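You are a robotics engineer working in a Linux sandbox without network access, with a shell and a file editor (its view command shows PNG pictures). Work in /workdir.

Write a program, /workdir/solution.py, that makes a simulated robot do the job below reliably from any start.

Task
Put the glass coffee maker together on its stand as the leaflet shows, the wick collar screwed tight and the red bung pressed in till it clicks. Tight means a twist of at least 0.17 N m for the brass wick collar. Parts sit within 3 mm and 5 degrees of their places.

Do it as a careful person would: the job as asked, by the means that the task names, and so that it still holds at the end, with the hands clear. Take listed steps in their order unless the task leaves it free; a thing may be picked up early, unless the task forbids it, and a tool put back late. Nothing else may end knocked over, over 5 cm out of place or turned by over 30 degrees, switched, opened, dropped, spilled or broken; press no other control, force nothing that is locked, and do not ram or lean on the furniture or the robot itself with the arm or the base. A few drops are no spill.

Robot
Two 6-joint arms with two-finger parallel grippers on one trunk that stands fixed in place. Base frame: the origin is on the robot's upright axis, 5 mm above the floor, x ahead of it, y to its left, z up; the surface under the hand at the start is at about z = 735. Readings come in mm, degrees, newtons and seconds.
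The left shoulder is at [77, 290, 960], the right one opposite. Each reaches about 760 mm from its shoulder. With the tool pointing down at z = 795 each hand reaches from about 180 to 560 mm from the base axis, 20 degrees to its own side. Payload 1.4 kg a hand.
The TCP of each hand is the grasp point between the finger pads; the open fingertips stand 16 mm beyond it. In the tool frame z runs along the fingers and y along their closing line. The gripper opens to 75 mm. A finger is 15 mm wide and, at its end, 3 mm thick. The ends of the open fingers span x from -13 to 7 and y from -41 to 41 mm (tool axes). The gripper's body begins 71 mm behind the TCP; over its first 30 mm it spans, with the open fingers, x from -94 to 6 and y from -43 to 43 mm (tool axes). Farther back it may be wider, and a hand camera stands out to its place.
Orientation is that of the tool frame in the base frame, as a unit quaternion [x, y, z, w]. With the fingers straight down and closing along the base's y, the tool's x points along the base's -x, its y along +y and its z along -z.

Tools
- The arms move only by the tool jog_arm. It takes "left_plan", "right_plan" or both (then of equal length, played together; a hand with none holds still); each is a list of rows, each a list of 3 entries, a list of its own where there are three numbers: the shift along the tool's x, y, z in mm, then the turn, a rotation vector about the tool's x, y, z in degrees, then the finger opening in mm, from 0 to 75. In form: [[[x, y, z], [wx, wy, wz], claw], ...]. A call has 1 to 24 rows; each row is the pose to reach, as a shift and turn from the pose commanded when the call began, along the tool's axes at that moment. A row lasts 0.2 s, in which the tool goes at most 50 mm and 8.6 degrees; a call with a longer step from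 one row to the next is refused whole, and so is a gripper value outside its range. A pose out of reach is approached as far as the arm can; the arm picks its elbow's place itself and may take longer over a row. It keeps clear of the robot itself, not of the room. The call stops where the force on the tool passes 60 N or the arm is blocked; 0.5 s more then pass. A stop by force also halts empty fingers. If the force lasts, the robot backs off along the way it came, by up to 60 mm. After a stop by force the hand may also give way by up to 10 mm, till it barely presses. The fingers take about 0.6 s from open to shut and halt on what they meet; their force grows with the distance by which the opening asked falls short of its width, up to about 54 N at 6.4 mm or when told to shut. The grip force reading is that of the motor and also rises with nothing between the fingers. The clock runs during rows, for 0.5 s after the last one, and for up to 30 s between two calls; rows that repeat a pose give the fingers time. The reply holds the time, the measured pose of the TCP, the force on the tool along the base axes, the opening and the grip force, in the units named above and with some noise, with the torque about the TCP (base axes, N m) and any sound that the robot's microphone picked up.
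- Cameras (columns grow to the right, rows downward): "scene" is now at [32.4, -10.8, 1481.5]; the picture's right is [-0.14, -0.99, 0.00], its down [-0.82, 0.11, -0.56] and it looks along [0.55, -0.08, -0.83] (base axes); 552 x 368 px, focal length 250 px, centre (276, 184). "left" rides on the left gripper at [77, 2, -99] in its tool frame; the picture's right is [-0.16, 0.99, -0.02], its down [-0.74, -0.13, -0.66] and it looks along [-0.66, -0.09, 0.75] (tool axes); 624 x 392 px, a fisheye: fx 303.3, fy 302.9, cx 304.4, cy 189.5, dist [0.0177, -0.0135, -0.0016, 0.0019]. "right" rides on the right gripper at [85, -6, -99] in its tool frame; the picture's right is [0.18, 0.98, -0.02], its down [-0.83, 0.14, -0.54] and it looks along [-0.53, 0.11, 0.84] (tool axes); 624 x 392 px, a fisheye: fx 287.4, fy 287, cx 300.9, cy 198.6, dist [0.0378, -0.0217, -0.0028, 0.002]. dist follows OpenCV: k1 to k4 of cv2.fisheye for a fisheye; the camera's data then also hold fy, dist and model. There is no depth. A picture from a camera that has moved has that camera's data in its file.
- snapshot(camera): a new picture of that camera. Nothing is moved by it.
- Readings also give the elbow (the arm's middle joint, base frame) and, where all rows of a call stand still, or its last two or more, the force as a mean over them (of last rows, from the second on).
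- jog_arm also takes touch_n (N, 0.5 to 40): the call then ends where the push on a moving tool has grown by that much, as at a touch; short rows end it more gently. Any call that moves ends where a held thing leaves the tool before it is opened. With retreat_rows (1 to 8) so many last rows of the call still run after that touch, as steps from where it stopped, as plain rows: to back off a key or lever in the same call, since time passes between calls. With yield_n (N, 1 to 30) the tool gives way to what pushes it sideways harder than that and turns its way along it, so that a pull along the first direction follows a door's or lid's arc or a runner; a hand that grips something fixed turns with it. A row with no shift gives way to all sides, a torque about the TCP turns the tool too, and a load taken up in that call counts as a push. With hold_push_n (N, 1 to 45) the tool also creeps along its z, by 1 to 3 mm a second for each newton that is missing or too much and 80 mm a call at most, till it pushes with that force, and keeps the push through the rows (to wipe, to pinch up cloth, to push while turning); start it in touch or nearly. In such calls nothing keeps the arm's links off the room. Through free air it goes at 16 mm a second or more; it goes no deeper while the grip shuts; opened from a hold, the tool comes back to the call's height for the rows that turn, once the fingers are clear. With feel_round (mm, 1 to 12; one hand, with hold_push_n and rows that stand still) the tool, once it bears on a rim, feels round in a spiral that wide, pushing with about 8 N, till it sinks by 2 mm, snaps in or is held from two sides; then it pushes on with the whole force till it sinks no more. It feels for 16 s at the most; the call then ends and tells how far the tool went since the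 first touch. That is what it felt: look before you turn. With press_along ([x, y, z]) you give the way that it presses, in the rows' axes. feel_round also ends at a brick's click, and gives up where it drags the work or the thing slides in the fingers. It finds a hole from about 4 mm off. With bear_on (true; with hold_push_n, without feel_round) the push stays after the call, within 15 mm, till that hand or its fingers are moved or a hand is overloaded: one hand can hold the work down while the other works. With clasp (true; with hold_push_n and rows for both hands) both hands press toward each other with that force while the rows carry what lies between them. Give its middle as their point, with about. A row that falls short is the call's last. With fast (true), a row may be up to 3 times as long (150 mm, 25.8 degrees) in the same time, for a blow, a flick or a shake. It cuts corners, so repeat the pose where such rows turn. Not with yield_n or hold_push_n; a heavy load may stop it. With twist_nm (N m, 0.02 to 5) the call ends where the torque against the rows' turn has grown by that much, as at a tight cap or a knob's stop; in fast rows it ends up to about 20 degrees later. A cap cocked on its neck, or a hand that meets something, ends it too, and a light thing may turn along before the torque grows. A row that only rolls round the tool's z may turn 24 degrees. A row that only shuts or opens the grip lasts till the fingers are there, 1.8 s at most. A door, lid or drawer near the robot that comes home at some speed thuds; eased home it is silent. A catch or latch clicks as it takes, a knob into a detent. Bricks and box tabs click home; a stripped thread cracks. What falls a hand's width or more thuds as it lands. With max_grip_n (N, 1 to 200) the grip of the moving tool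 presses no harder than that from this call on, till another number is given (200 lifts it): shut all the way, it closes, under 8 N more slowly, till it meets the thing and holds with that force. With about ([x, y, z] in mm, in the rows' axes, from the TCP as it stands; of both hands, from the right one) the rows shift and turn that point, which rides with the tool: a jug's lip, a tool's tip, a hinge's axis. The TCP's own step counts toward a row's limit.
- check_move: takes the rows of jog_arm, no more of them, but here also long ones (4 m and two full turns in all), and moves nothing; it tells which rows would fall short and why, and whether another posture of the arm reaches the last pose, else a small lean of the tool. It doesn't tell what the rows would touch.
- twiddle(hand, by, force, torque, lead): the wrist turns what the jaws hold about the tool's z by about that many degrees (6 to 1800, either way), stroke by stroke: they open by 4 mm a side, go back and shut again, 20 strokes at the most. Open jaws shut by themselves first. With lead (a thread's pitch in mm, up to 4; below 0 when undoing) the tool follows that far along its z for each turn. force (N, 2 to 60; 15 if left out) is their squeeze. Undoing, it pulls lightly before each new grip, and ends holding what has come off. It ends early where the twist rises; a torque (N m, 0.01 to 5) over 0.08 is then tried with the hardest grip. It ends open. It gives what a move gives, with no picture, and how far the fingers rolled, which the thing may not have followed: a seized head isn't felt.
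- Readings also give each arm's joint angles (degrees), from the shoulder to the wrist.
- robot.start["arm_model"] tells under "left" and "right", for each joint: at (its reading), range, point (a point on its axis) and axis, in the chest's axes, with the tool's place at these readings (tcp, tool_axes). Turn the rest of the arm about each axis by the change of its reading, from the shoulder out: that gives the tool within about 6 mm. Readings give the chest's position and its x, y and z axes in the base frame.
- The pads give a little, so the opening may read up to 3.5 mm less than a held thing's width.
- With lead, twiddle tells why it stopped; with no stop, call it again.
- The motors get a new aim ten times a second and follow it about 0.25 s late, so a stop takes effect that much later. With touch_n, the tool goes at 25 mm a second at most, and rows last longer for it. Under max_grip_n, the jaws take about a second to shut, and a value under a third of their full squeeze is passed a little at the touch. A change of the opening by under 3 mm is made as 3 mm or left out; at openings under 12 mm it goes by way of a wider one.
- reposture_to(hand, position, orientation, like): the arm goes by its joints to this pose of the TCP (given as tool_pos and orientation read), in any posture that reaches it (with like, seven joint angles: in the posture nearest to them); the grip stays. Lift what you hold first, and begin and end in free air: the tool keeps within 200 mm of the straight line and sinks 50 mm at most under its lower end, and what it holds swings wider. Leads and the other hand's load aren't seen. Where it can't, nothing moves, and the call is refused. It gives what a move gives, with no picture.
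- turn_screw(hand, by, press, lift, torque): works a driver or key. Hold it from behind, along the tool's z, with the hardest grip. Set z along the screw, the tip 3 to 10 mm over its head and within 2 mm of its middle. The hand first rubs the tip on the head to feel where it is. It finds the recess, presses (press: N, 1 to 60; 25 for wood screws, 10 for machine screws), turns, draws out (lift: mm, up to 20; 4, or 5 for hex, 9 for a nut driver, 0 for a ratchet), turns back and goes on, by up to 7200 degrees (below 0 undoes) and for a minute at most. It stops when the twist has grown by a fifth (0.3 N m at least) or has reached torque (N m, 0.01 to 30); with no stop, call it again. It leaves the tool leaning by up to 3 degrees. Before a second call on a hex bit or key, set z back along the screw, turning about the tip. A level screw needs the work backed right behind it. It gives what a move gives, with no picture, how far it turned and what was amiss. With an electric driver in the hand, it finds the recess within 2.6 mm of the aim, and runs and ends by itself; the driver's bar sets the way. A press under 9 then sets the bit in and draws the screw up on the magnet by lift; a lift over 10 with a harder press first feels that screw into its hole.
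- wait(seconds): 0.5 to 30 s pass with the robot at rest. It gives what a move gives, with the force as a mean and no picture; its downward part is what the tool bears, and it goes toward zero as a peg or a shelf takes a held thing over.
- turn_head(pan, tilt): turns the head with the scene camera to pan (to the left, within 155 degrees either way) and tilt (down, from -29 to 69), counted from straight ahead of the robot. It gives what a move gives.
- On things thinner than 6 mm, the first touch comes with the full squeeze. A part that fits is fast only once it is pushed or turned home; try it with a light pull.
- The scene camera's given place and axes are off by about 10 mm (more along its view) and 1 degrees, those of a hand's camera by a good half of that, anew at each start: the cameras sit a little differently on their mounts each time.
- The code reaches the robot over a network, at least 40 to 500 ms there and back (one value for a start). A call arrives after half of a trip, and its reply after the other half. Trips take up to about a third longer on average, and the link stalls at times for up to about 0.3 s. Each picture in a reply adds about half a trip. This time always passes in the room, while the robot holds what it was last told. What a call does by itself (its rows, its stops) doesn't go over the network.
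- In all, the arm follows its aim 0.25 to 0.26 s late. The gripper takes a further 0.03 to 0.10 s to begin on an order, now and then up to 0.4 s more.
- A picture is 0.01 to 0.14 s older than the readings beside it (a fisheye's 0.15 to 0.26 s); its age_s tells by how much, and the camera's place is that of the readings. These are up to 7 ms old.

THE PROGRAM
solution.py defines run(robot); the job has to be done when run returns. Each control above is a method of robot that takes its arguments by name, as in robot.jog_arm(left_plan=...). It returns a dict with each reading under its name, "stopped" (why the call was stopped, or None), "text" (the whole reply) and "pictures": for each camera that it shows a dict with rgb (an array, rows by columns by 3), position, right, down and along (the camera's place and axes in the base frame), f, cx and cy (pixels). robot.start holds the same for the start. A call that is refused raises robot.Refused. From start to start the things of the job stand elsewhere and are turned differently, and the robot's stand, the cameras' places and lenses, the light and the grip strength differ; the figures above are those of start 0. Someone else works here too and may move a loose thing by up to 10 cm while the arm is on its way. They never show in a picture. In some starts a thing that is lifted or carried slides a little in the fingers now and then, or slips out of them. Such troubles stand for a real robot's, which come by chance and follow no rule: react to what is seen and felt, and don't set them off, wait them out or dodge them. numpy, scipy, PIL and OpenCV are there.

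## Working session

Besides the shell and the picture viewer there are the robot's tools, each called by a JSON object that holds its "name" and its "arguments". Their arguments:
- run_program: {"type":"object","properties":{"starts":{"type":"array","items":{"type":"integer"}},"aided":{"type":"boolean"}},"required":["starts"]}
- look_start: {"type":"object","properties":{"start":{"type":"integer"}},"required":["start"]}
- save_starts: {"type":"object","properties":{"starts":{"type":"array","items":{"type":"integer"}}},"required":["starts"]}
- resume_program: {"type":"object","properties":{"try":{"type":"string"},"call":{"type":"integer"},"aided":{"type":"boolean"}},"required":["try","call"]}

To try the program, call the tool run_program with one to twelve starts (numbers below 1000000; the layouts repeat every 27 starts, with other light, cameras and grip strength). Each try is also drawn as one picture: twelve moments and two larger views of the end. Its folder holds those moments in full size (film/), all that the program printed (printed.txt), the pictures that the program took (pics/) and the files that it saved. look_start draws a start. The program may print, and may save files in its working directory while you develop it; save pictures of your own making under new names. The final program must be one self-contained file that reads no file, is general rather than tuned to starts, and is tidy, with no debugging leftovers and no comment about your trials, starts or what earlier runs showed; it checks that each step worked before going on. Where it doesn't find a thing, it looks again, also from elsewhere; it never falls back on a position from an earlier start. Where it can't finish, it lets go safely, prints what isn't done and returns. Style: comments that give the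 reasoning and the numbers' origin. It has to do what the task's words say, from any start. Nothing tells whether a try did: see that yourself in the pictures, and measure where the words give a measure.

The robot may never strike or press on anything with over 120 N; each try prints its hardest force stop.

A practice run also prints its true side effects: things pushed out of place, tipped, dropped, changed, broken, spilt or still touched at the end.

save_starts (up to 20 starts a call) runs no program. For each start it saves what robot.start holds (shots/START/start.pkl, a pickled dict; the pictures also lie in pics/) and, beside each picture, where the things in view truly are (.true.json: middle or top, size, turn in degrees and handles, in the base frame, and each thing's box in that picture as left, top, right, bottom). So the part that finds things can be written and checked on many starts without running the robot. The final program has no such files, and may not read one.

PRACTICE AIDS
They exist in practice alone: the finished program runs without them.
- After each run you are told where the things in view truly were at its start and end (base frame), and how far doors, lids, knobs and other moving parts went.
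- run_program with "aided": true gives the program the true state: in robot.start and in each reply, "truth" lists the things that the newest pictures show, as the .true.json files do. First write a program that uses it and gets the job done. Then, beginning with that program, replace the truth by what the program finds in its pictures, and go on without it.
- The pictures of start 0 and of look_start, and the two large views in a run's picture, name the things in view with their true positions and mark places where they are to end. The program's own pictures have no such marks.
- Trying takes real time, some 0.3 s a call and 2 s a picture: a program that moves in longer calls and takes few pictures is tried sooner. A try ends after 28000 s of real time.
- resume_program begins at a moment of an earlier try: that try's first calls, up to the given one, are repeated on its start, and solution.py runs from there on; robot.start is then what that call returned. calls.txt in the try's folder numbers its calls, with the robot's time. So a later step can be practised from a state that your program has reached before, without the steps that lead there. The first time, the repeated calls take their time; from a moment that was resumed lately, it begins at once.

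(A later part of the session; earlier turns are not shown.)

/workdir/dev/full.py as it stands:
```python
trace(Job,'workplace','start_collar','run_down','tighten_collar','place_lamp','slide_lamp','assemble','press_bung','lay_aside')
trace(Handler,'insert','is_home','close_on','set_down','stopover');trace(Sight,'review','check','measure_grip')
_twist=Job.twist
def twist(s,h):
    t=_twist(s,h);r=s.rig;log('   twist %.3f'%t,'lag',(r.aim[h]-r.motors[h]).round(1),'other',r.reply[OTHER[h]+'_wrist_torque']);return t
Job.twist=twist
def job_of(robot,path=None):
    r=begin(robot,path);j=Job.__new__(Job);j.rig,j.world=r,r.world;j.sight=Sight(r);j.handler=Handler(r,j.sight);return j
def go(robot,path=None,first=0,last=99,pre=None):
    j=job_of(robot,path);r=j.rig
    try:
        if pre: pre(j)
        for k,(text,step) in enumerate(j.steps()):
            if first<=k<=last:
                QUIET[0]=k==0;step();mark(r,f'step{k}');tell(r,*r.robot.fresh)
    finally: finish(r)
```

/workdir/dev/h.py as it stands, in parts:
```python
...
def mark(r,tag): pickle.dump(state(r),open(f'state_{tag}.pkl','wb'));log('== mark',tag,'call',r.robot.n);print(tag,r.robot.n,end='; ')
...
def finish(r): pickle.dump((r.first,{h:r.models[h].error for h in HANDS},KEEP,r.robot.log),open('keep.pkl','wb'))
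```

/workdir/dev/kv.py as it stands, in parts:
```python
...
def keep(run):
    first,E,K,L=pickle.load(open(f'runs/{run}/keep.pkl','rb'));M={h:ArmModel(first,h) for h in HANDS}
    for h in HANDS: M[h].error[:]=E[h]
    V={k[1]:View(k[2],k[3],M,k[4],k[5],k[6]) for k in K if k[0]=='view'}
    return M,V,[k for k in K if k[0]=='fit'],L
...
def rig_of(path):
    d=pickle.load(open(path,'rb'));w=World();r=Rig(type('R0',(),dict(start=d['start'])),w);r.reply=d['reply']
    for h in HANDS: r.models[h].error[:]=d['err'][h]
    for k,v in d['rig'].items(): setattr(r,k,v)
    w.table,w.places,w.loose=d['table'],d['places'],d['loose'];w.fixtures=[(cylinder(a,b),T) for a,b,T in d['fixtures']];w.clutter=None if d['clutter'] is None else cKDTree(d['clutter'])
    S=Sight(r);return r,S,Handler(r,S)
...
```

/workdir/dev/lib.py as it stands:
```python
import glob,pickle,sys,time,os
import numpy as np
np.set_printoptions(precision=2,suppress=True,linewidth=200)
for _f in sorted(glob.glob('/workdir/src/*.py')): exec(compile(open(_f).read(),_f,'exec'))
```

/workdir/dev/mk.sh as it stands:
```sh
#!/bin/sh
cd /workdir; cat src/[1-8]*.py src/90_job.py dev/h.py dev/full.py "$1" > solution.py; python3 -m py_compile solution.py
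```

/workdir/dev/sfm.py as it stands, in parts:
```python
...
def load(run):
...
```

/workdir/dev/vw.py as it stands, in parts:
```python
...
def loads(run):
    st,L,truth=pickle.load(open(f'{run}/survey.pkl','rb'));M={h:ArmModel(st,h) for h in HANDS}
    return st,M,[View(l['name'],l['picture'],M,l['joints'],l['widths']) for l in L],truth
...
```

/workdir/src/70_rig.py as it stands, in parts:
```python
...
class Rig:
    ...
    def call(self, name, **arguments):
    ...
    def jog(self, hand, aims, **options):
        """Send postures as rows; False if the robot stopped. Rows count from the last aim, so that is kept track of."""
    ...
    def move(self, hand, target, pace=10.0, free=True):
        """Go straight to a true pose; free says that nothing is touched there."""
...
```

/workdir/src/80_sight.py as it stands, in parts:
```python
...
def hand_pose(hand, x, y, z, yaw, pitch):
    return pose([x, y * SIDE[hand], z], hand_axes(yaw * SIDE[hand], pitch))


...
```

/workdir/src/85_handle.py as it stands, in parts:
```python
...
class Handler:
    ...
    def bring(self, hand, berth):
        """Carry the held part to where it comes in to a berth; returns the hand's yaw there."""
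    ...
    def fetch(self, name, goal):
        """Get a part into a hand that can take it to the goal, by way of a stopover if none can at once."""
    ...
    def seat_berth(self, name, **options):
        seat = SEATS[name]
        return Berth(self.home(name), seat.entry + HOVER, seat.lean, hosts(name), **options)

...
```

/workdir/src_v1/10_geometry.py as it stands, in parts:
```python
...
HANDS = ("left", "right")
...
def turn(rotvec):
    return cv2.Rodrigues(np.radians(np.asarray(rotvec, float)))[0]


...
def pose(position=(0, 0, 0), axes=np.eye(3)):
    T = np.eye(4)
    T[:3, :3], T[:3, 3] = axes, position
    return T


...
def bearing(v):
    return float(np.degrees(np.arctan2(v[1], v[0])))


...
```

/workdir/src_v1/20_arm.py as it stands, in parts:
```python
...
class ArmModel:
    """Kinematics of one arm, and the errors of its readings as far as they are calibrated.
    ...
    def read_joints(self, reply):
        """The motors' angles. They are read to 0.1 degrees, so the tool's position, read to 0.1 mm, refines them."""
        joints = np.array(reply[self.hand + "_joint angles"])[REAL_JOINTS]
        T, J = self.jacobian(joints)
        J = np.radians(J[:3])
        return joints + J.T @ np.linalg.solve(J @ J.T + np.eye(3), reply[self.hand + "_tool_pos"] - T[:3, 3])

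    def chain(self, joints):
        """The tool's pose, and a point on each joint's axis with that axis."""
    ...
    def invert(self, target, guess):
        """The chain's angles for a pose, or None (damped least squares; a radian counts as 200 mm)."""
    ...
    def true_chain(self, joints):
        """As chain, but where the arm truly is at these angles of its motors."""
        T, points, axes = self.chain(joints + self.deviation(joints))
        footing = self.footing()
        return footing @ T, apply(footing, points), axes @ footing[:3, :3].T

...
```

```bash
cd /workdir && cat runs/026_start5/printed.txt | tail -20; ls runs/026_start5 runs/026_start5/film; python3 - <<'E'
import pickle,numpy as np
d=pickle.load(open('runs/026_start5/keep.pkl','rb'))
log=d[3]
print(len(log))
for i,(n,k,r) in enumerate(log[-48:]):
    t={x['name'].split()[-1]:x for x in r.get('truth') or []}
    print(i,n,k.get('camera') or '',list(k)[0][:4],r.get('left_tool_pos'),r.get('left_force'),[(a,t[a]['centre'],t[a]['foot_top_z'],t[a]['tilt']) for a in ('globe','stand') if a in t])
E
grep -n "truth globe" runs/0{17,18,19,20}_start5/dbg.txt | tail
```

```text
  File "solution.py", line 2091, in run
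    def run(robot): go(robot,'/workdir/runs/016_start5/state_survey.pkl',1)
                    ~~^^^^^^^^^^^^^^^^^^^^^^^^^^^^^^^^^^^^^^^^^^^^^^^^^^^^^
  File "solution.py", line 2089, in go
    QUIET[0]=k==0;step();mark(r,f'step{k}');tell(r,*r.robot.fresh)
                  ~~~~^^
  File "solution.py", line 2007, in <lambda>
    ("the globe", lambda: self.assemble("globe")), ("the bung", lambda: self.assemble("bung")),
                          ~~~~~~~~~~~~~^^^^^^^^^
  File "solution.py", line 2047, in g
    return f(s,*a,**k)
  File "solution.py", line 1954, in assemble
    handler.insert(hand)
    ~~~~~~~~~~~~~~^^^^^^
  File "solution.py", line 2047, in g
    return f(s,*a,**k)
  File "solution.py", line 1691, in insert
    raise Trouble(f"the {name} does not go into the {seat.host}")
<run_path>.Trouble: the globe does not go into the stand
runs/026_start5:
calls.txt
dbg.txt
film
film.png
keep.pkl
pics
printed.txt
solution.py
state_step1.pkl
state_step2.pkl
state_step3.pkl

runs/026_start5/film:
00_87s.png
01_108s.png
02_143s.png
03_170s.png
04_202s.png
05_241s.png
06_303s.png
07_357s.png
08_422s.png
09_493s.png
10_609s.png
11_690s.png
402
0 wait  seco [495.1, -88.1, 938.9] [-2.2, 1.9, -2.1] [('globe', [489.0, -95.0, 898.0], [834.0, 961.0], 1), ('stand', [481.0, -97.0, 777.0], [732.0, 822.0], 0)]
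1 snapshot left came None None [('globe', [489.0, -95.0, 898.0], [834.0, 961.0], 1), ('stand', [481.0, -97.0, 777.0], [732.0, 822.0], 0)]
2 jog_arm  left [496.0, -91.2, 929.8] [0.5, -0.7, 0.5] [('globe', [491.0, -98.0, 889.0], [825.0, 953.0], 1), ('stand', [481.0, -97.0, 777.0], [732.0, 822.0], 0)]
3 jog_arm  left [499.1, -91.2, 929.3] [-0.6, -0.2, -0.2] [('globe', [493.0, -99.0, 888.0], [825.0, 952.0], 1), ('stand', [481.0, -97.0, 777.0], [732.0, 822.0], 0)]
4 jog_arm  left [496.0, -89.4, 924.5] [-4.9, 3.6, -2.5] [('globe', [491.0, -96.0, 884.0], [820.0, 947.0], 1), ('stand', [481.0, -97.0, 777.0], [732.0, 822.0], 0)]
5 jog_arm  left [498.5, -91.8, 932.9] [-8.3, 8.2, -2.8] [('globe', [494.0, -98.0, 892.0], [829.0, 956.0], 1), ('stand', [481.0, -97.0, 777.0], [732.0, 822.0], 0)]
6 jog_arm  left [498.1, -91.2, 930.3] [7.3, -7.4, -0.6] [('globe', [493.0, -99.0, 889.0], [825.0, 953.0], 1), ('stand', [481.0, -97.0, 777.0], [732.0, 822.0], 0)]
7 jog_arm  left [497.4, -91.7, 929.5] [-5.6, 5.4, -1.7] [('globe', [493.0, -98.0, 889.0], [825.0, 952.0], 1), ('stand', [481.0, -97.0, 777.0], [732.0, 822.0], 0)]
8 jog_arm  righ [497.6, -91.0, 928.8] [-2.3, 1.1, -1.1] [('globe', [492.0, -98.0, 888.0], [824.0, 951.0], 1), ('stand', [481.0, -97.0, 777.0], [732.0, 822.0], 0)]
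9 wait  seco [497.6, -91.0, 928.8] [-2.6, 2.1, -2.4] [('globe', [492.0, -98.0, 888.0], [824.0, 951.0], 1), ('stand', [481.0, -97.0, 777.0], [732.0, 822.0], 0)]
10 snapshot right came None None [('globe', [492.0, -98.0, 888.0], [824.0, 951.0], 1), ('stand', [481.0, -97.0, 777.0], [732.0, 822.0], 0)]
11 jog_arm  righ [497.6, -91.0, 928.8] [-2.4, 1.8, -3.3] [('globe', [492.0, -98.0, 888.0], [824.0, 951.0], 1), ('stand', [481.0, -97.0, 777.0], [732.0, 822.0], 0)]
12 wait  seco [497.7, -91.0, 928.8] [-2.9, 1.9, -2.3] [('globe', [492.0, -98.0, 888.0], [824.0, 951.0], 1), ('stand', [481.0, -97.0, 777.0], [732.0, 822.0], 0)]
13 snapshot right came None None [('globe', [492.0, -98.0, 888.0], [824.0, 951.0], 1), ('stand', [481.0, -97.0, 777.0], [732.0, 822.0], 0)]
14 wait  seco [497.7, -91.0, 928.8] [-1.7, 2.5, -1.5] [('globe', [492.0, -98.0, 888.0], [824.0, 951.0], 1), ('stand', [481.0, -97.0, 777.0], [732.0, 822.0], 0)]
15 snapshot left came None None [('globe', [492.0, -98.0, 888.0], [824.0, 951.0], 1), ('stand', [481.0, -97.0, 777.0], [732.0, 822.0], 0)]
16 jog_arm  left [498.1, -88.9, 924.2] [-0.1, -1.0, -0.5] [('globe', [492.0, -97.0, 883.0], [820.0, 946.0], 0), ('stand', [481.0, -97.0, 777.0], [732.0, 822.0], 0)]
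17 jog_arm  left [499.3, -88.0, 924.3] [3.2, -3.8, -0.7] [('globe', [493.0, -96.0, 883.0], [820.0, 946.0], 1), ('stand', [481.0, -97.0, 777.0], [732.0, 822.0], 0)]
18 jog_arm  left [498.5, -89.0, 928.1] [8.1, -6.6, -0.2] [('globe', [494.0, -95.0, 886.0], [823.0, 949.0], 1), ('stand', [481.0, -97.0, 777.0], [732.0, 822.0], 0)]
19 jog_arm  left [496.7, -90.9, 925.3] [0.7, 0.0, 0.3] [('globe', [492.0, -97.0, 885.0], [822.0, 948.0], 1), ('stand', [481.0, -97.0, 777.0], [732.0, 822.0], 0)]
20 wait  seco [496.7, -90.8, 925.4] [0.4, -0.2, 0.1] [('globe', [492.0, -97.0, 885.0], [822.0, 948.0], 1), ('stand', [481.0, -97.0, 777.0], [732.0, 822.0], 0)]
21 snapshot right came None None [('globe', [492.0, -97.0, 885.0], [822.0, 948.0], 1), ('stand', [481.0, -97.0, 777.0], [732.0, 822.0], 0)]
22 wait  seco [496.7, -90.8, 925.4] [0.6, 0.0, -0.4] [('globe', [492.0, -97.0, 885.0], [822.0, 948.0], 1), ('stand', [481.0, -97.0, 777.0], [732.0, 822.0], 0)]
23 snapshot left came None None [('globe', [492.0, -97.0, 885.0], [822.0, 948.0], 1), ('stand', [481.0, -97.0, 777.0], [732.0, 822.0], 0)]
24 jog_arm  left [496.7, -90.6, 921.9] [-4.7, 3.2, -2.0] [('globe', [492.0, -97.0, 881.0], [818.0, 944.0], 1), ('stand', [481.0, -97.0, 777.0], [732.0, 822.0], 0)]
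25 jog_arm  left [498.2, -93.3, 926.4] [-2.0, 1.7, -2.7] [('globe', [493.0, -100.0, 885.0], [823.0, 948.0], 0), ('stand', [481.0, -97.0, 777.0], [732.0, 822.0], 0)]
26 jog_arm  left [498.2, -92.7, 924.9] [-1.4, 0.4, -1.7] [('globe', [493.0, -99.0, 884.0], [820.0, 947.0], 1), ('stand', [481.0, -97.0, 777.0], [732.0, 822.0], 0)]
27 jog_arm  left [497.6, -90.3, 923.0] [4.6, -4.6, -0.1] [('globe', [491.0, -98.0, 881.0], [818.0, 944.0], 0), ('stand', [481.0, -97.0, 777.0], [732.0, 822.0], 0)]
28 jog_arm  left [498.8, -90.4, 925.4] [-2.8, 1.9, -0.8] [('globe', [493.0, -98.0, 884.0], [821.0, 947.0], 0), ('stand', [481.0, -97.0, 777.0], [732.0, 822.0], 0)]
29 wait  seco [499.3, -90.0, 925.6] [-1.5, 1.1, -1.3] [('globe', [493.0, -98.0, 884.0], [821.0, 947.0], 0), ('stand', [481.0, -97.0, 777.0], [732.0, 822.0], 0)]
30 snapshot right came None None [('globe', [493.0, -98.0, 884.0], [821.0, 947.0], 0), ('stand', [481.0, -97.0, 777.0], [732.0, 822.0], 0)]
31 wait  seco [499.3, -90.0, 925.6] [-1.8, 1.6, -1.0] [('globe', [493.0, -98.0, 884.0], [821.0, 947.0], 0), ('stand', [481.0, -97.0, 777.0], [732.0, 822.0], 0)]
32 snapshot left came None None [('globe', [493.0, -98.0, 884.0], [821.0, 947.0], 0), ('stand', [481.0, -97.0, 777.0], [732.0, 822.0], 0)]
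33 jog_arm  left [500.7, -89.8, 925.6] [7.6, -7.4, 0.4] [('globe', [494.0, -98.0, 884.0], [821.0, 947.0], 0), ('stand', [481.0, -97.0, 777.0], [732.0, 822.0], 0)]
34 jog_arm  left [499.4, -90.9, 924.8] [3.7, -2.8, -1.0] [('globe', [494.0, -97.0, 883.0], [820.0, 946.0], 1), ('stand', [481.0, -97.0, 777.0], [732.0, 822.0], 0)]
35 jog_arm  left [499.8, -90.4, 924.5] [3.0, -2.7, -1.2] [('globe', [495.0, -97.0, 883.0], [820.0, 946.0], 1), ('stand', [481.0, -97.0, 777.0], [732.0, 822.0], 0)]
36 jog_arm  left [498.5, -91.5, 927.1] [-7.8, 7.0, -3.6] [('globe', [493.0, -98.0, 886.0], [824.0, 949.0], 0), ('stand', [481.0, -97.0, 777.0], [732.0, 822.0], 0)]
37 jog_arm  left [500.0, -90.0, 923.7] [-5.7, 4.1, -2.2] [('globe', [494.0, -98.0, 883.0], [820.0, 946.0], 1), ('stand', [481.0, -97.0, 777.0], [732.0, 822.0], 0)]
38 jog_arm  left [498.8, -91.5, 925.6] [-2.7, 1.9, -1.8] [('globe', [494.0, -98.0, 885.0], [822.0, 948.0], 1), ('stand', [481.0, -97.0, 777.0], [732.0, 822.0], 0)]
39 wait  seco [498.8, -91.5, 925.7] [-1.6, 1.4, -1.7] [('globe', [494.0, -98.0, 885.0], [822.0, 948.0], 1), ('stand', [481.0, -97.0, 777.0], [732.0, 822.0], 0)]
40 snapshot right came None None [('globe', [494.0, -98.0, 885.0], [822.0, 948.0], 1), ('stand', [481.0, -97.0, 777.0], [732.0, 822.0], 0)]
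41 wait  seco [498.8, -91.5, 925.7] [-2.3, 0.9, -1.6] [('globe', [494.0, -98.0, 885.0], [822.0, 948.0], 1), ('stand', [481.0, -97.0, 777.0], [732.0, 822.0], 0)]
42 snapshot left came None None [('globe', [494.0, -98.0, 885.0], [822.0, 948.0], 1), ('stand', [481.0, -97.0, 777.0], [732.0, 822.0], 0)]
43 jog_arm  righ [498.8, -91.5, 925.7] [-1.7, 2.1, -1.4] [('globe', [494.0, -98.0, 885.0], [822.0, 948.0], 1), ('stand', [481.0, -97.0, 777.0], [732.0, 822.0], 0)]
44 jog_arm  left [502.5, -93.9, 920.1] [5.1, -4.7, 1.6] [('globe', [497.0, -103.0, 879.0], [815.0, 944.0], 2), ('stand', [481.0, -97.0, 777.0], [732.0, 822.0], 0)]
45 jog_arm  left [501.1, -94.8, 919.3] [2.5, -2.0, 1.7] [('globe', [497.0, -103.0, 879.0], [815.0, 944.0], 2), ('stand', [481.0, -97.0, 777.0], [732.0, 822.0], 0)]
46 jog_arm  left [502.6, -95.4, 920.0] [-2.8, 1.7, -0.8] [('globe', [498.0, -103.0, 880.0], [815.0, 944.0], 2), ('stand', [481.0, -97.0, 777.0], [732.0, 822.0], 0)]
47 jog_arm  left [499.8, -90.8, 941.0] [0.5, -0.9, -2.1] [('globe', [494.0, -98.0, 900.0], [836.0, 963.0], 1), ('stand', [481.0, -97.0, 777.0], [732.0, 822.0], 0)]
runs/017_start5/dbg.txt:16:      truth globe  [493.0, -98.0, 871.0] yaw -124.0 tilt 0 [808.0, 933.0]
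runs/017_start5/dbg.txt:19:      truth globe  [493.0, -98.0, 871.0] yaw -124.0 tilt 0 [808.0, 933.0]
runs/017_start5/dbg.txt:25:      truth globe  [492.0, -98.0, 871.0] yaw -124.0 tilt 0 [808.0, 933.0]
runs/017_start5/dbg.txt:32:      truth globe  [492.0, -98.0, 871.0] yaw -124.0 tilt 0 [808.0, 933.0]
runs/017_start5/dbg.txt:36:      truth globe  [492.0, -98.0, 871.0] yaw -124.0 tilt 0 [808.0, 933.0]
runs/018_start5/dbg.txt:28:      truth globe  [492.0, -98.0, 871.0] yaw -124.0 tilt 0 [808.0, 933.0]
runs/018_start5/dbg.txt:32:      truth globe  [493.0, -98.0, 871.0] yaw -124.0 tilt 0 [808.0, 933.0]
runs/020_start5/dbg.txt:32:      truth globe  [494.0, -99.0, 871.0] yaw -124.0 tilt 1 [808.0, 934.0]
runs/020_start5/dbg.txt:36:      truth globe  [493.0, -99.0, 871.0] yaw -124.0 tilt 0 [808.0, 933.0]
```

```bash
cd /workdir && cat dev/vw.py | head -12; cat > dev/lag.py <<'E'
exec(open('/workdir/dev/kv.py').read().split("if __name__")[0])
def lags(run,state,hand):
    first,E,K,L=pickle.load(open(f'runs/{run}/keep.pkl','rb'));d=pickle.load(open(state,'rb'));n0=d['n']
    M=ArmModel(first,hand);M.error[:]=E[hand];aim=d['rig']['aim'][hand];A=M.chain(aim)[0];out=[]
    base=max(k[1] for k in K if k[0]=='view');
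    return M,L,d
if __name__=='__main__':
    M,L,d=lags('026_start5','runs/026_start5/state_step3.pkl','left');hand='left'
    aim=d['rig']['aim'][hand];A=M.chain(aim)[0];last=d['rig']['motors'][hand]
    for i,(n,k,r) in enumerate(L):
        no=72+i+1
        if no<=d['n'] or n!='jog_arm' or hand+'_plan' not in k: continue
        row=k[hand+'_plan'][-1];A=A@pose(row[0],turn(row[1]));prev=aim;aim=M.invert(A,aim);q=M.read_joints(r)
        print(no,len(k[hand+'_plan']),'daim',(aim-prev).round(2),'dq',(q-last).round(2),'lag',(aim-q).round(2));last=q
    print(q)
E
python3 dev/lag.py
```

```text
exec(open('/workdir/dev/lib.py').read())
def tpose(t): return pose(t['centre'][:2]+[t['foot_top_z'][0]],turn([0,0,t['yaw']+90]))@pose([12.1,0,0]) if 'stand' in t['name'] else pose(t['centre'][:2]+[t['foot_top_z'][0]])
def loads(run):
    st,L,truth=pickle.load(open(f'{run}/survey.pkl','rb'));M={h:ArmModel(st,h) for h in HANDS}
    return st,M,[View(l['name'],l['picture'],M,l['joints'],l['widths']) for l in L],truth
def grid(ims,cols,out='v/a.png'):
    H=max(i.shape[0] for i in ims);W=max(i.shape[1] for i in ims);rows=-(-len(ims)//cols)
    g=np.zeros((rows*H,cols*W,3),np.uint8)
    for k,i in enumerate(ims): g[k//cols*H:k//cols*H+i.shape[0],k%cols*W:k%cols*W+i.shape[1]]=i
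    cv2.imwrite(out,g[...,::-1])
def lab(im,t):
    im=np.ascontiguousarray(im);cv2.putText(im,str(t),(4,14),0,0.5,(255,255,0),1);return im
397 24 daim [ -94.11  -54.41   -5.23   83.54  -48.52 -150.95] dq [ -93.54  -54.97   -4.54   83.84  -47.77 -150.5 ] lag [-0.45  0.05 -0.86  0.64 -0.37 -0.41]
398 1 daim [0. 0. 0. 0. 0. 0.] dq [-0.08 -0.04  0.03 -0.02 -0.02  0.1 ] lag [-0.37  0.08 -0.89  0.66 -0.35 -0.51]
400 18 daim [ 53.99  35.56  10.27 -79.59  19.26  49.76] dq [ 53.68  35.21   9.46 -78.89  19.11  49.3 ] lag [-0.06  0.43 -0.09 -0.04 -0.19 -0.05]
401 4 daim [0. 0. 0. 0. 0. 0.] dq [-0.01  0.03  0.1  -0.2  -0.1  -0.  ] lag [-0.05  0.4  -0.19  0.16 -0.1  -0.05]
404 7 daim [ 0.07  7.73 -6.14 -2.12 -0.18  0.02] dq [ 0.2   7.91 -6.12 -1.41  0.1   0.1 ] lag [-0.18  0.22 -0.21 -0.54 -0.38 -0.13]
405 1 daim [-0.34 -0.73  0.62 -0.39 -0.56 -0.39] dq [-0.27 -0.1   0.39 -1.21 -0.81 -0.3 ] lag [-0.25 -0.41  0.02  0.28 -0.13 -0.22]
406 1 daim [-0.08 -0.07 -0.01  0.67  0.65  0.47] dq [-0.25 -0.2   0.14  0.93  0.22  0.3 ] lag [-0.07 -0.28 -0.13  0.03  0.31 -0.05]
407 1 daim [ 0.4   0.65 -0.5  -0.56  0.16 -0.39] dq [ 0.28  0.17 -0.73 -0.32  0.37 -0.19] lag [ 0.05  0.2   0.1  -0.22  0.09 -0.24]
408 1 daim [ 0.13 -0.65  0.74 -0.03 -0.42  0.41] dq [ 0.09 -0.08  1.07 -0.72 -0.5  -0.  ] lag [ 0.09 -0.37 -0.23  0.47  0.16  0.16]
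409 1 daim [ 0.01 -0.   -0.7   0.74  0.59  0.07] dq [ 0.05  0.05 -0.96  1.12  0.42  0.3 ] lag [ 0.06 -0.42  0.02  0.09  0.34 -0.06]
410 1 daim [-0.01 -0.03  0.67 -0.61 -0.02 -0.45] dq [-0.01 -0.03  0.71 -0.79  0.4  -0.2 ] lag [ 0.05 -0.43 -0.01  0.27 -0.08 -0.31]
411 1 daim [-0.02 -0.01 -0.55  0.54 -0.62  0.01] dq [-0.18 -0.02 -0.5   0.8  -0.61 -0.2 ] lag [ 0.21 -0.42 -0.07  0.01 -0.09 -0.1 ]
414 5 daim [ 0.04  5.86 -4.37 -1.38  0.47  0.47] dq [ 0.21  5.44 -4.43 -1.12 -0.    0.3 ] lag [ 0.05  0.   -0.01 -0.25  0.38  0.07]
415 1 daim [ 0.   -0.71  0.49 -0.06  0.11 -0.39] dq [ 0.09 -0.09  0.3  -0.5   0.4  -0.3 ] lag [-0.04 -0.62  0.18  0.18  0.08 -0.02]
416 1 daim [-0.34 -0.05 -0.49  0.58 -0.5   0.47] dq [-0.18  0.01 -0.19  0.6  -0.11  0.6 ] lag [-0.19 -0.68 -0.12  0.16 -0.31 -0.15]
417 1 daim [-0.13 -0.06  0.03 -0.46 -0.07 -0.57] dq [-0.1  -0.12 -0.1  -0.3  -0.4  -0.6 ] lag [-0.22 -0.62  0.01 -0.01  0.03 -0.12]
418 1 daim [-0.01  0.01  0.49  0.39  0.53  0.47] dq [-0.07 -0.04  0.56 -0.42  0.39  0.3 ] lag [-0.16 -0.57 -0.06  0.81  0.16  0.05]
419 1 daim [ 0.3   0.63 -0.65  0.31 -0.43 -0.39] dq [ 0.09  0.13 -0.68  0.91 -0.2  -0.  ] lag [ 0.05 -0.06 -0.02  0.2  -0.07 -0.34]
420 4 daim [0. 0. 0. 0. 0. 0.] dq [ 0.07  0.02  0.04 -0.18 -0.09 -0.2 ] lag [-0.02 -0.08 -0.06  0.38  0.02 -0.14]
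421 4 daim [ 0.08 -1.33 -0.42  1.1  -0.13 -0.17] dq [-0.03 -0.56  0.11  1.32 -0.22 -0.29] lag [ 0.09 -0.84 -0.59  0.17  0.11 -0.02]
422 6 daim [-0.05 -3.54 -2.41  5.43  0.11  0.49] dq [-0.06 -3.42 -2.09  5.81  0.02  0.5 ] lag [ 0.1  -0.97 -0.91 -0.21  0.2  -0.02]
425 24 daim [ 29.8    5.78 -30.56  23.47   0.39  -0.77] dq [ 29.85   4.85 -30.53  24.17   0.59  -0.8 ] lag [ 0.05 -0.03 -0.94 -0.91  0.01  0.01]
426 2 daim [ 0.04  3.94 -2.16 -1.73  0.12  0.11] dq [ 0.17  4.04 -2.34 -1.35  0.11  0.1 ] lag [-0.08 -0.13 -0.76 -1.29  0.02  0.02]
429 2 daim [-0.03  0.35  2.64 -3.41 -0.77  0.11] dq [ 0.07  0.21  2.33 -3.54 -0.29  0.2 ] lag [-0.18  0.01 -0.44 -1.16 -0.46 -0.07]
430 1 daim [-0.36  0.12 -0.46 -0.14 -0.18 -0.41] dq [-0.41  0.39 -0.37 -0.3  -0.8  -0.3 ] lag [-0.13 -0.25 -0.54 -1.01  0.16 -0.17]
431 1 daim [ 0.24 -0.71  0.56  0.38  0.66  0.45] dq [ 0.16 -0.16  0.97 -0.11  0.38  0.3 ] lag [-0.04 -0.79 -0.95 -0.52  0.43 -0.02]
432 1 daim [ 0.11 -0.01 -0.82  0.1   0.06 -0.41] dq [ 0.12 -0.05 -1.4   0.68  0.29 -0.3 ] lag [-0.05 -0.76 -0.37 -1.1   0.2  -0.13]
433 1 daim [-0.02  0.02  0.82 -0.65 -0.47  0.45] dq [-0.09 -0.19  1.02 -0.99 -0.2   0.2 ] lag [ 0.02 -0.55 -0.57 -0.76 -0.07  0.12]
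434 1 daim [-0.06  0.73 -0.59  0.63  0.01 -0.01] dq [ 0.05  0.23 -0.41  0.51 -0.09  0.1 ] lag [-0.08 -0.06 -0.75 -0.65  0.02  0.02]
443 1 daim [-0.53  0.2   0.81 -0.54 -0.5   0.28] dq [-0.33  0.33  0.29 -0.02 -0.19  0.4 ] lag [-0.28 -0.19 -0.23 -1.17 -0.29 -0.1 ]
444 1 daim [-0.04 -0.68  0.09 -0.12 -0.16 -0.44] dq [-0.28 -0.16  0.43 -0.59 -0.61 -0.5 ] lag [-0.05 -0.72 -0.57 -0.7   0.15 -0.04]
445 1 daim [ 0.41  0.01 -0.57  0.58  0.56  0.54] dq [ 0.29 -0.14 -0.64  0.78  0.7   0.5 ] lag [ 0.08 -0.56 -0.5  -0.91  0.01  0.  ]
446 2 daim [ 0.14  0.7   0.62 -0.57 -0.58 -0.44] dq [ 0.15  0.14  0.37 -0.44 -0.41 -0.2 ] lag [ 0.06 -0.01 -0.25 -1.04 -0.16 -0.24]
451 1 daim [ 0.07  0.53 -1.39  0.96  0.61 -0.09] dq [ 0.11  0.45 -0.24  0.27  0.42 -0.21] lag [ 0.02  0.07 -1.4  -0.35  0.03 -0.13]
452 1 daim [-0.02  0.05 -0.44  0.22 -0.45  0.42] dq [-0.03  0.36 -1.49  0.89 -0.32  0.51] lag [ 0.03 -0.24 -0.35 -1.01 -0.11 -0.22]
453 1 daim [-0.04 -0.76  0.84 -0.65  0.46 -0.57] dq [ 0.09 -0.06  0.45 -0.42  0.3  -0.7 ] lag [-0.11 -0.94  0.04 -1.24  0.05 -0.08]
454 1 daim [-0.31 -0.13  0.17 -0.06 -0.44  0.53] dq [-0.26 -0.36  0.99 -0.53 -0.38  0.2 ] lag [-0.16 -0.7  -0.77 -0.77 -0.01  0.26]
455 1 daim [-0.07  0.69 -0.82  0.6   0.51  0.08] dq [ 0.02  0.29 -1.15  1.05  0.39  0.3 ] lag [-0.25 -0.3  -0.44 -1.23  0.1   0.03]
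460 1 daim [-0.17  0.01  0.49 -0.65 -0.6  -0.51] dq [-0.28 -0.03  0.22 -0.57 -0.41  0.  ] lag [-0.14 -0.26 -0.18 -1.31 -0.09 -0.48]
461 1 daim [ 0.32 -0.01  0.02  0.    0.42 -0.14] dq [ 0.23  0.13 -0.16  0.24  0.09 -0.6 ] lag [-0.06 -0.4   0.   -1.55  0.24 -0.02]
462 1 daim [ 0.08 -0.68  0.11 -0.14  0.01  0.56] dq [ 0.02 -0.16  0.46 -0.52  0.39  0.4 ] lag [-0.   -0.92 -0.34 -1.17 -0.15  0.13]
463 1 daim [ 0.    0.01 -0.56  0.51 -0.59 -0.03] dq [-0.03 -0.07 -0.55  0.74 -0.69 -0.  ] lag [ 0.03 -0.84 -0.36 -1.4  -0.05  0.11]
464 1 daim [-0.01  0.65  0.57 -0.61  0.55 -0.02] dq [-0.09 -0.07  1.08 -1.33  0.4   0.  ] lag [ 0.11 -0.12 -0.87 -0.69  0.1   0.08]
465 1 daim [-0.04  0.09 -0.88  0.86 -0.41 -0.02] dq [ 0.21  0.04 -0.57  0.65  0.1   0.  ] lag [-0.14 -0.07 -1.18 -0.47 -0.41  0.06]
471 12 daim [ 0.16  0.61  2.95 -3.64  0.49 -0.07] dq [-0.16  0.15  2.01 -3.81 -0.28  0.2 ] lag [ 0.18  0.39 -0.23 -0.3   0.37 -0.2 ]
472 3 daim [-0.12  0.75  0.37  2.42  0.   -0.34] dq [ 0.22  0.13 -0.21  0.38  0.19 -0.2 ] lag [-0.17  1.01  0.35  1.75  0.18 -0.35]
473 3 daim [ 0.12 -0.83 -0.58 -1.79 -0.    0.  ] dq [-0.05  0.16 -0.27 -0.16  0.01 -0.  ] lag [-0.    0.02  0.04  0.11  0.16 -0.34]
474 10 daim [-0.08 -1.86 -4.83  5.69 -0.03 -0.02] dq [-0.14 -1.08 -3.86  6.34 -0.02 -0.2 ] lag [ 0.06 -0.76 -0.93 -0.55  0.15 -0.17]
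[41.49 39.83 70.28 22.08 89.8   0.7 ]
```

```bash
cd /workdir && cat > dev/x13.py <<'E'
def run(robot):
    j=job_of(robot,'/workdir/runs/026_start5/state_step3.pkl');r=j.rig;H=j.handler
    try:
        h=H.fetch('globe',H.seat_berth('globe'));H.bring(h,H.seat_berth('globe'));mark(r,'over')
        c=r.aim[h].copy()
        def go(aims,tag):
            q=r.motors[h];r.jog(h,list(aims));q1=r.motors[h];log(tag,'dq',(q1-q).round(2),'lag',(r.aim[h]-q1).round(2),'q-c',(q1-c).round(2))
        def ramp(to,n,tag): go(np.linspace(r.aim[h],to,n+1)[1:],tag)
        A=np.array([0.5,0.9,0.9,0.9,0.6,0.5]);S=np.array([1,-1,1,1,1,1])
        for n in (12,6,3,1):
            for s in (1,-1,1,-1): ramp(c+s*A*S,n,f'ramp{n} {s}')
        q=r.motors[h];r.call('wait',seconds=3);log('wait',(r.motors[h]-q).round(2))
        for per,a0 in ((1,1.0),(2,1.0),(1,0.7),(2,0.7),(3,0.8)):
            for s in (1,-1):
                ramp(c+s*A*S,6,'  pre')
                n=24//per;amp=np.linspace(a0,0.15,n-1).tolist()+[0];pts=[r.aim[h]]+[c-s*A*S*a*(-1)**k for k,a in enumerate(amp)]
                go([x for a,b in zip(pts[:-1],pts[1:]) for x in np.linspace(a,b,per+1)[1:]],f'dither{per} {a0}')
    finally: finish(r)
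E
dev/mk.sh dev/x13.py
```

```text
(no output)
```

{"name": "resume_program", "arguments": {"try": "026_start5", "call": 396, "aided": true}}

```text
start 5: the program ran to its end; ended at 735 s after 65 calls; force stops 0; side effects: balloon globe is still touched; picture: runs/027_start5/film.png
truly, at the start (base frame, mm): coffee maker stand middle [481.0, -97.0, 777.0], turned -100.0 degrees; copper spirit burner middle [474.0, 51.0, 751.0], turned -88.0 degrees; glass globe middle [563.0, 192.0, 795.0], turned -85.0 degrees; glass funnel middle [538.0, -348.0, 843.0], turned -92.0 degrees; blue filter rod middle [541.0, -258.0, 798.0], turned -92.0 degrees; black funnel lid middle [352.0, -208.0, 750.0], turned -114.0 degrees; brass wick collar middle [395.0, 153.0, 743.0], turned -114.0 degrees; red rubber bung middle [463.0, 165.0, 746.0], turned -101.0 degrees
truly, at the end (base frame, mm): coffee maker stand middle [481.0, -97.0, 777.0], turned -100.0 degrees; copper spirit burner middle [492.0, -99.0, 765.0], turned 111.0 degrees; glass globe middle [489.0, -96.0, 894.0], turned -116.0 degrees; glass funnel middle [538.0, -348.0, 843.0], turned -92.0 degrees; blue filter rod middle [541.0, -258.0, 798.0], turned -92.0 degrees; black funnel lid middle [352.0, -208.0, 750.0], turned -114.0 degrees; brass wick collar middle [492.0, -99.0, 787.0], turned 52.0 degrees; red rubber bung middle [463.0, 165.0, 746.0], turned -101.0 degrees; leaflet middle [735.0, 159.0, 865.0], turned -89.0 degrees
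over 424;
```

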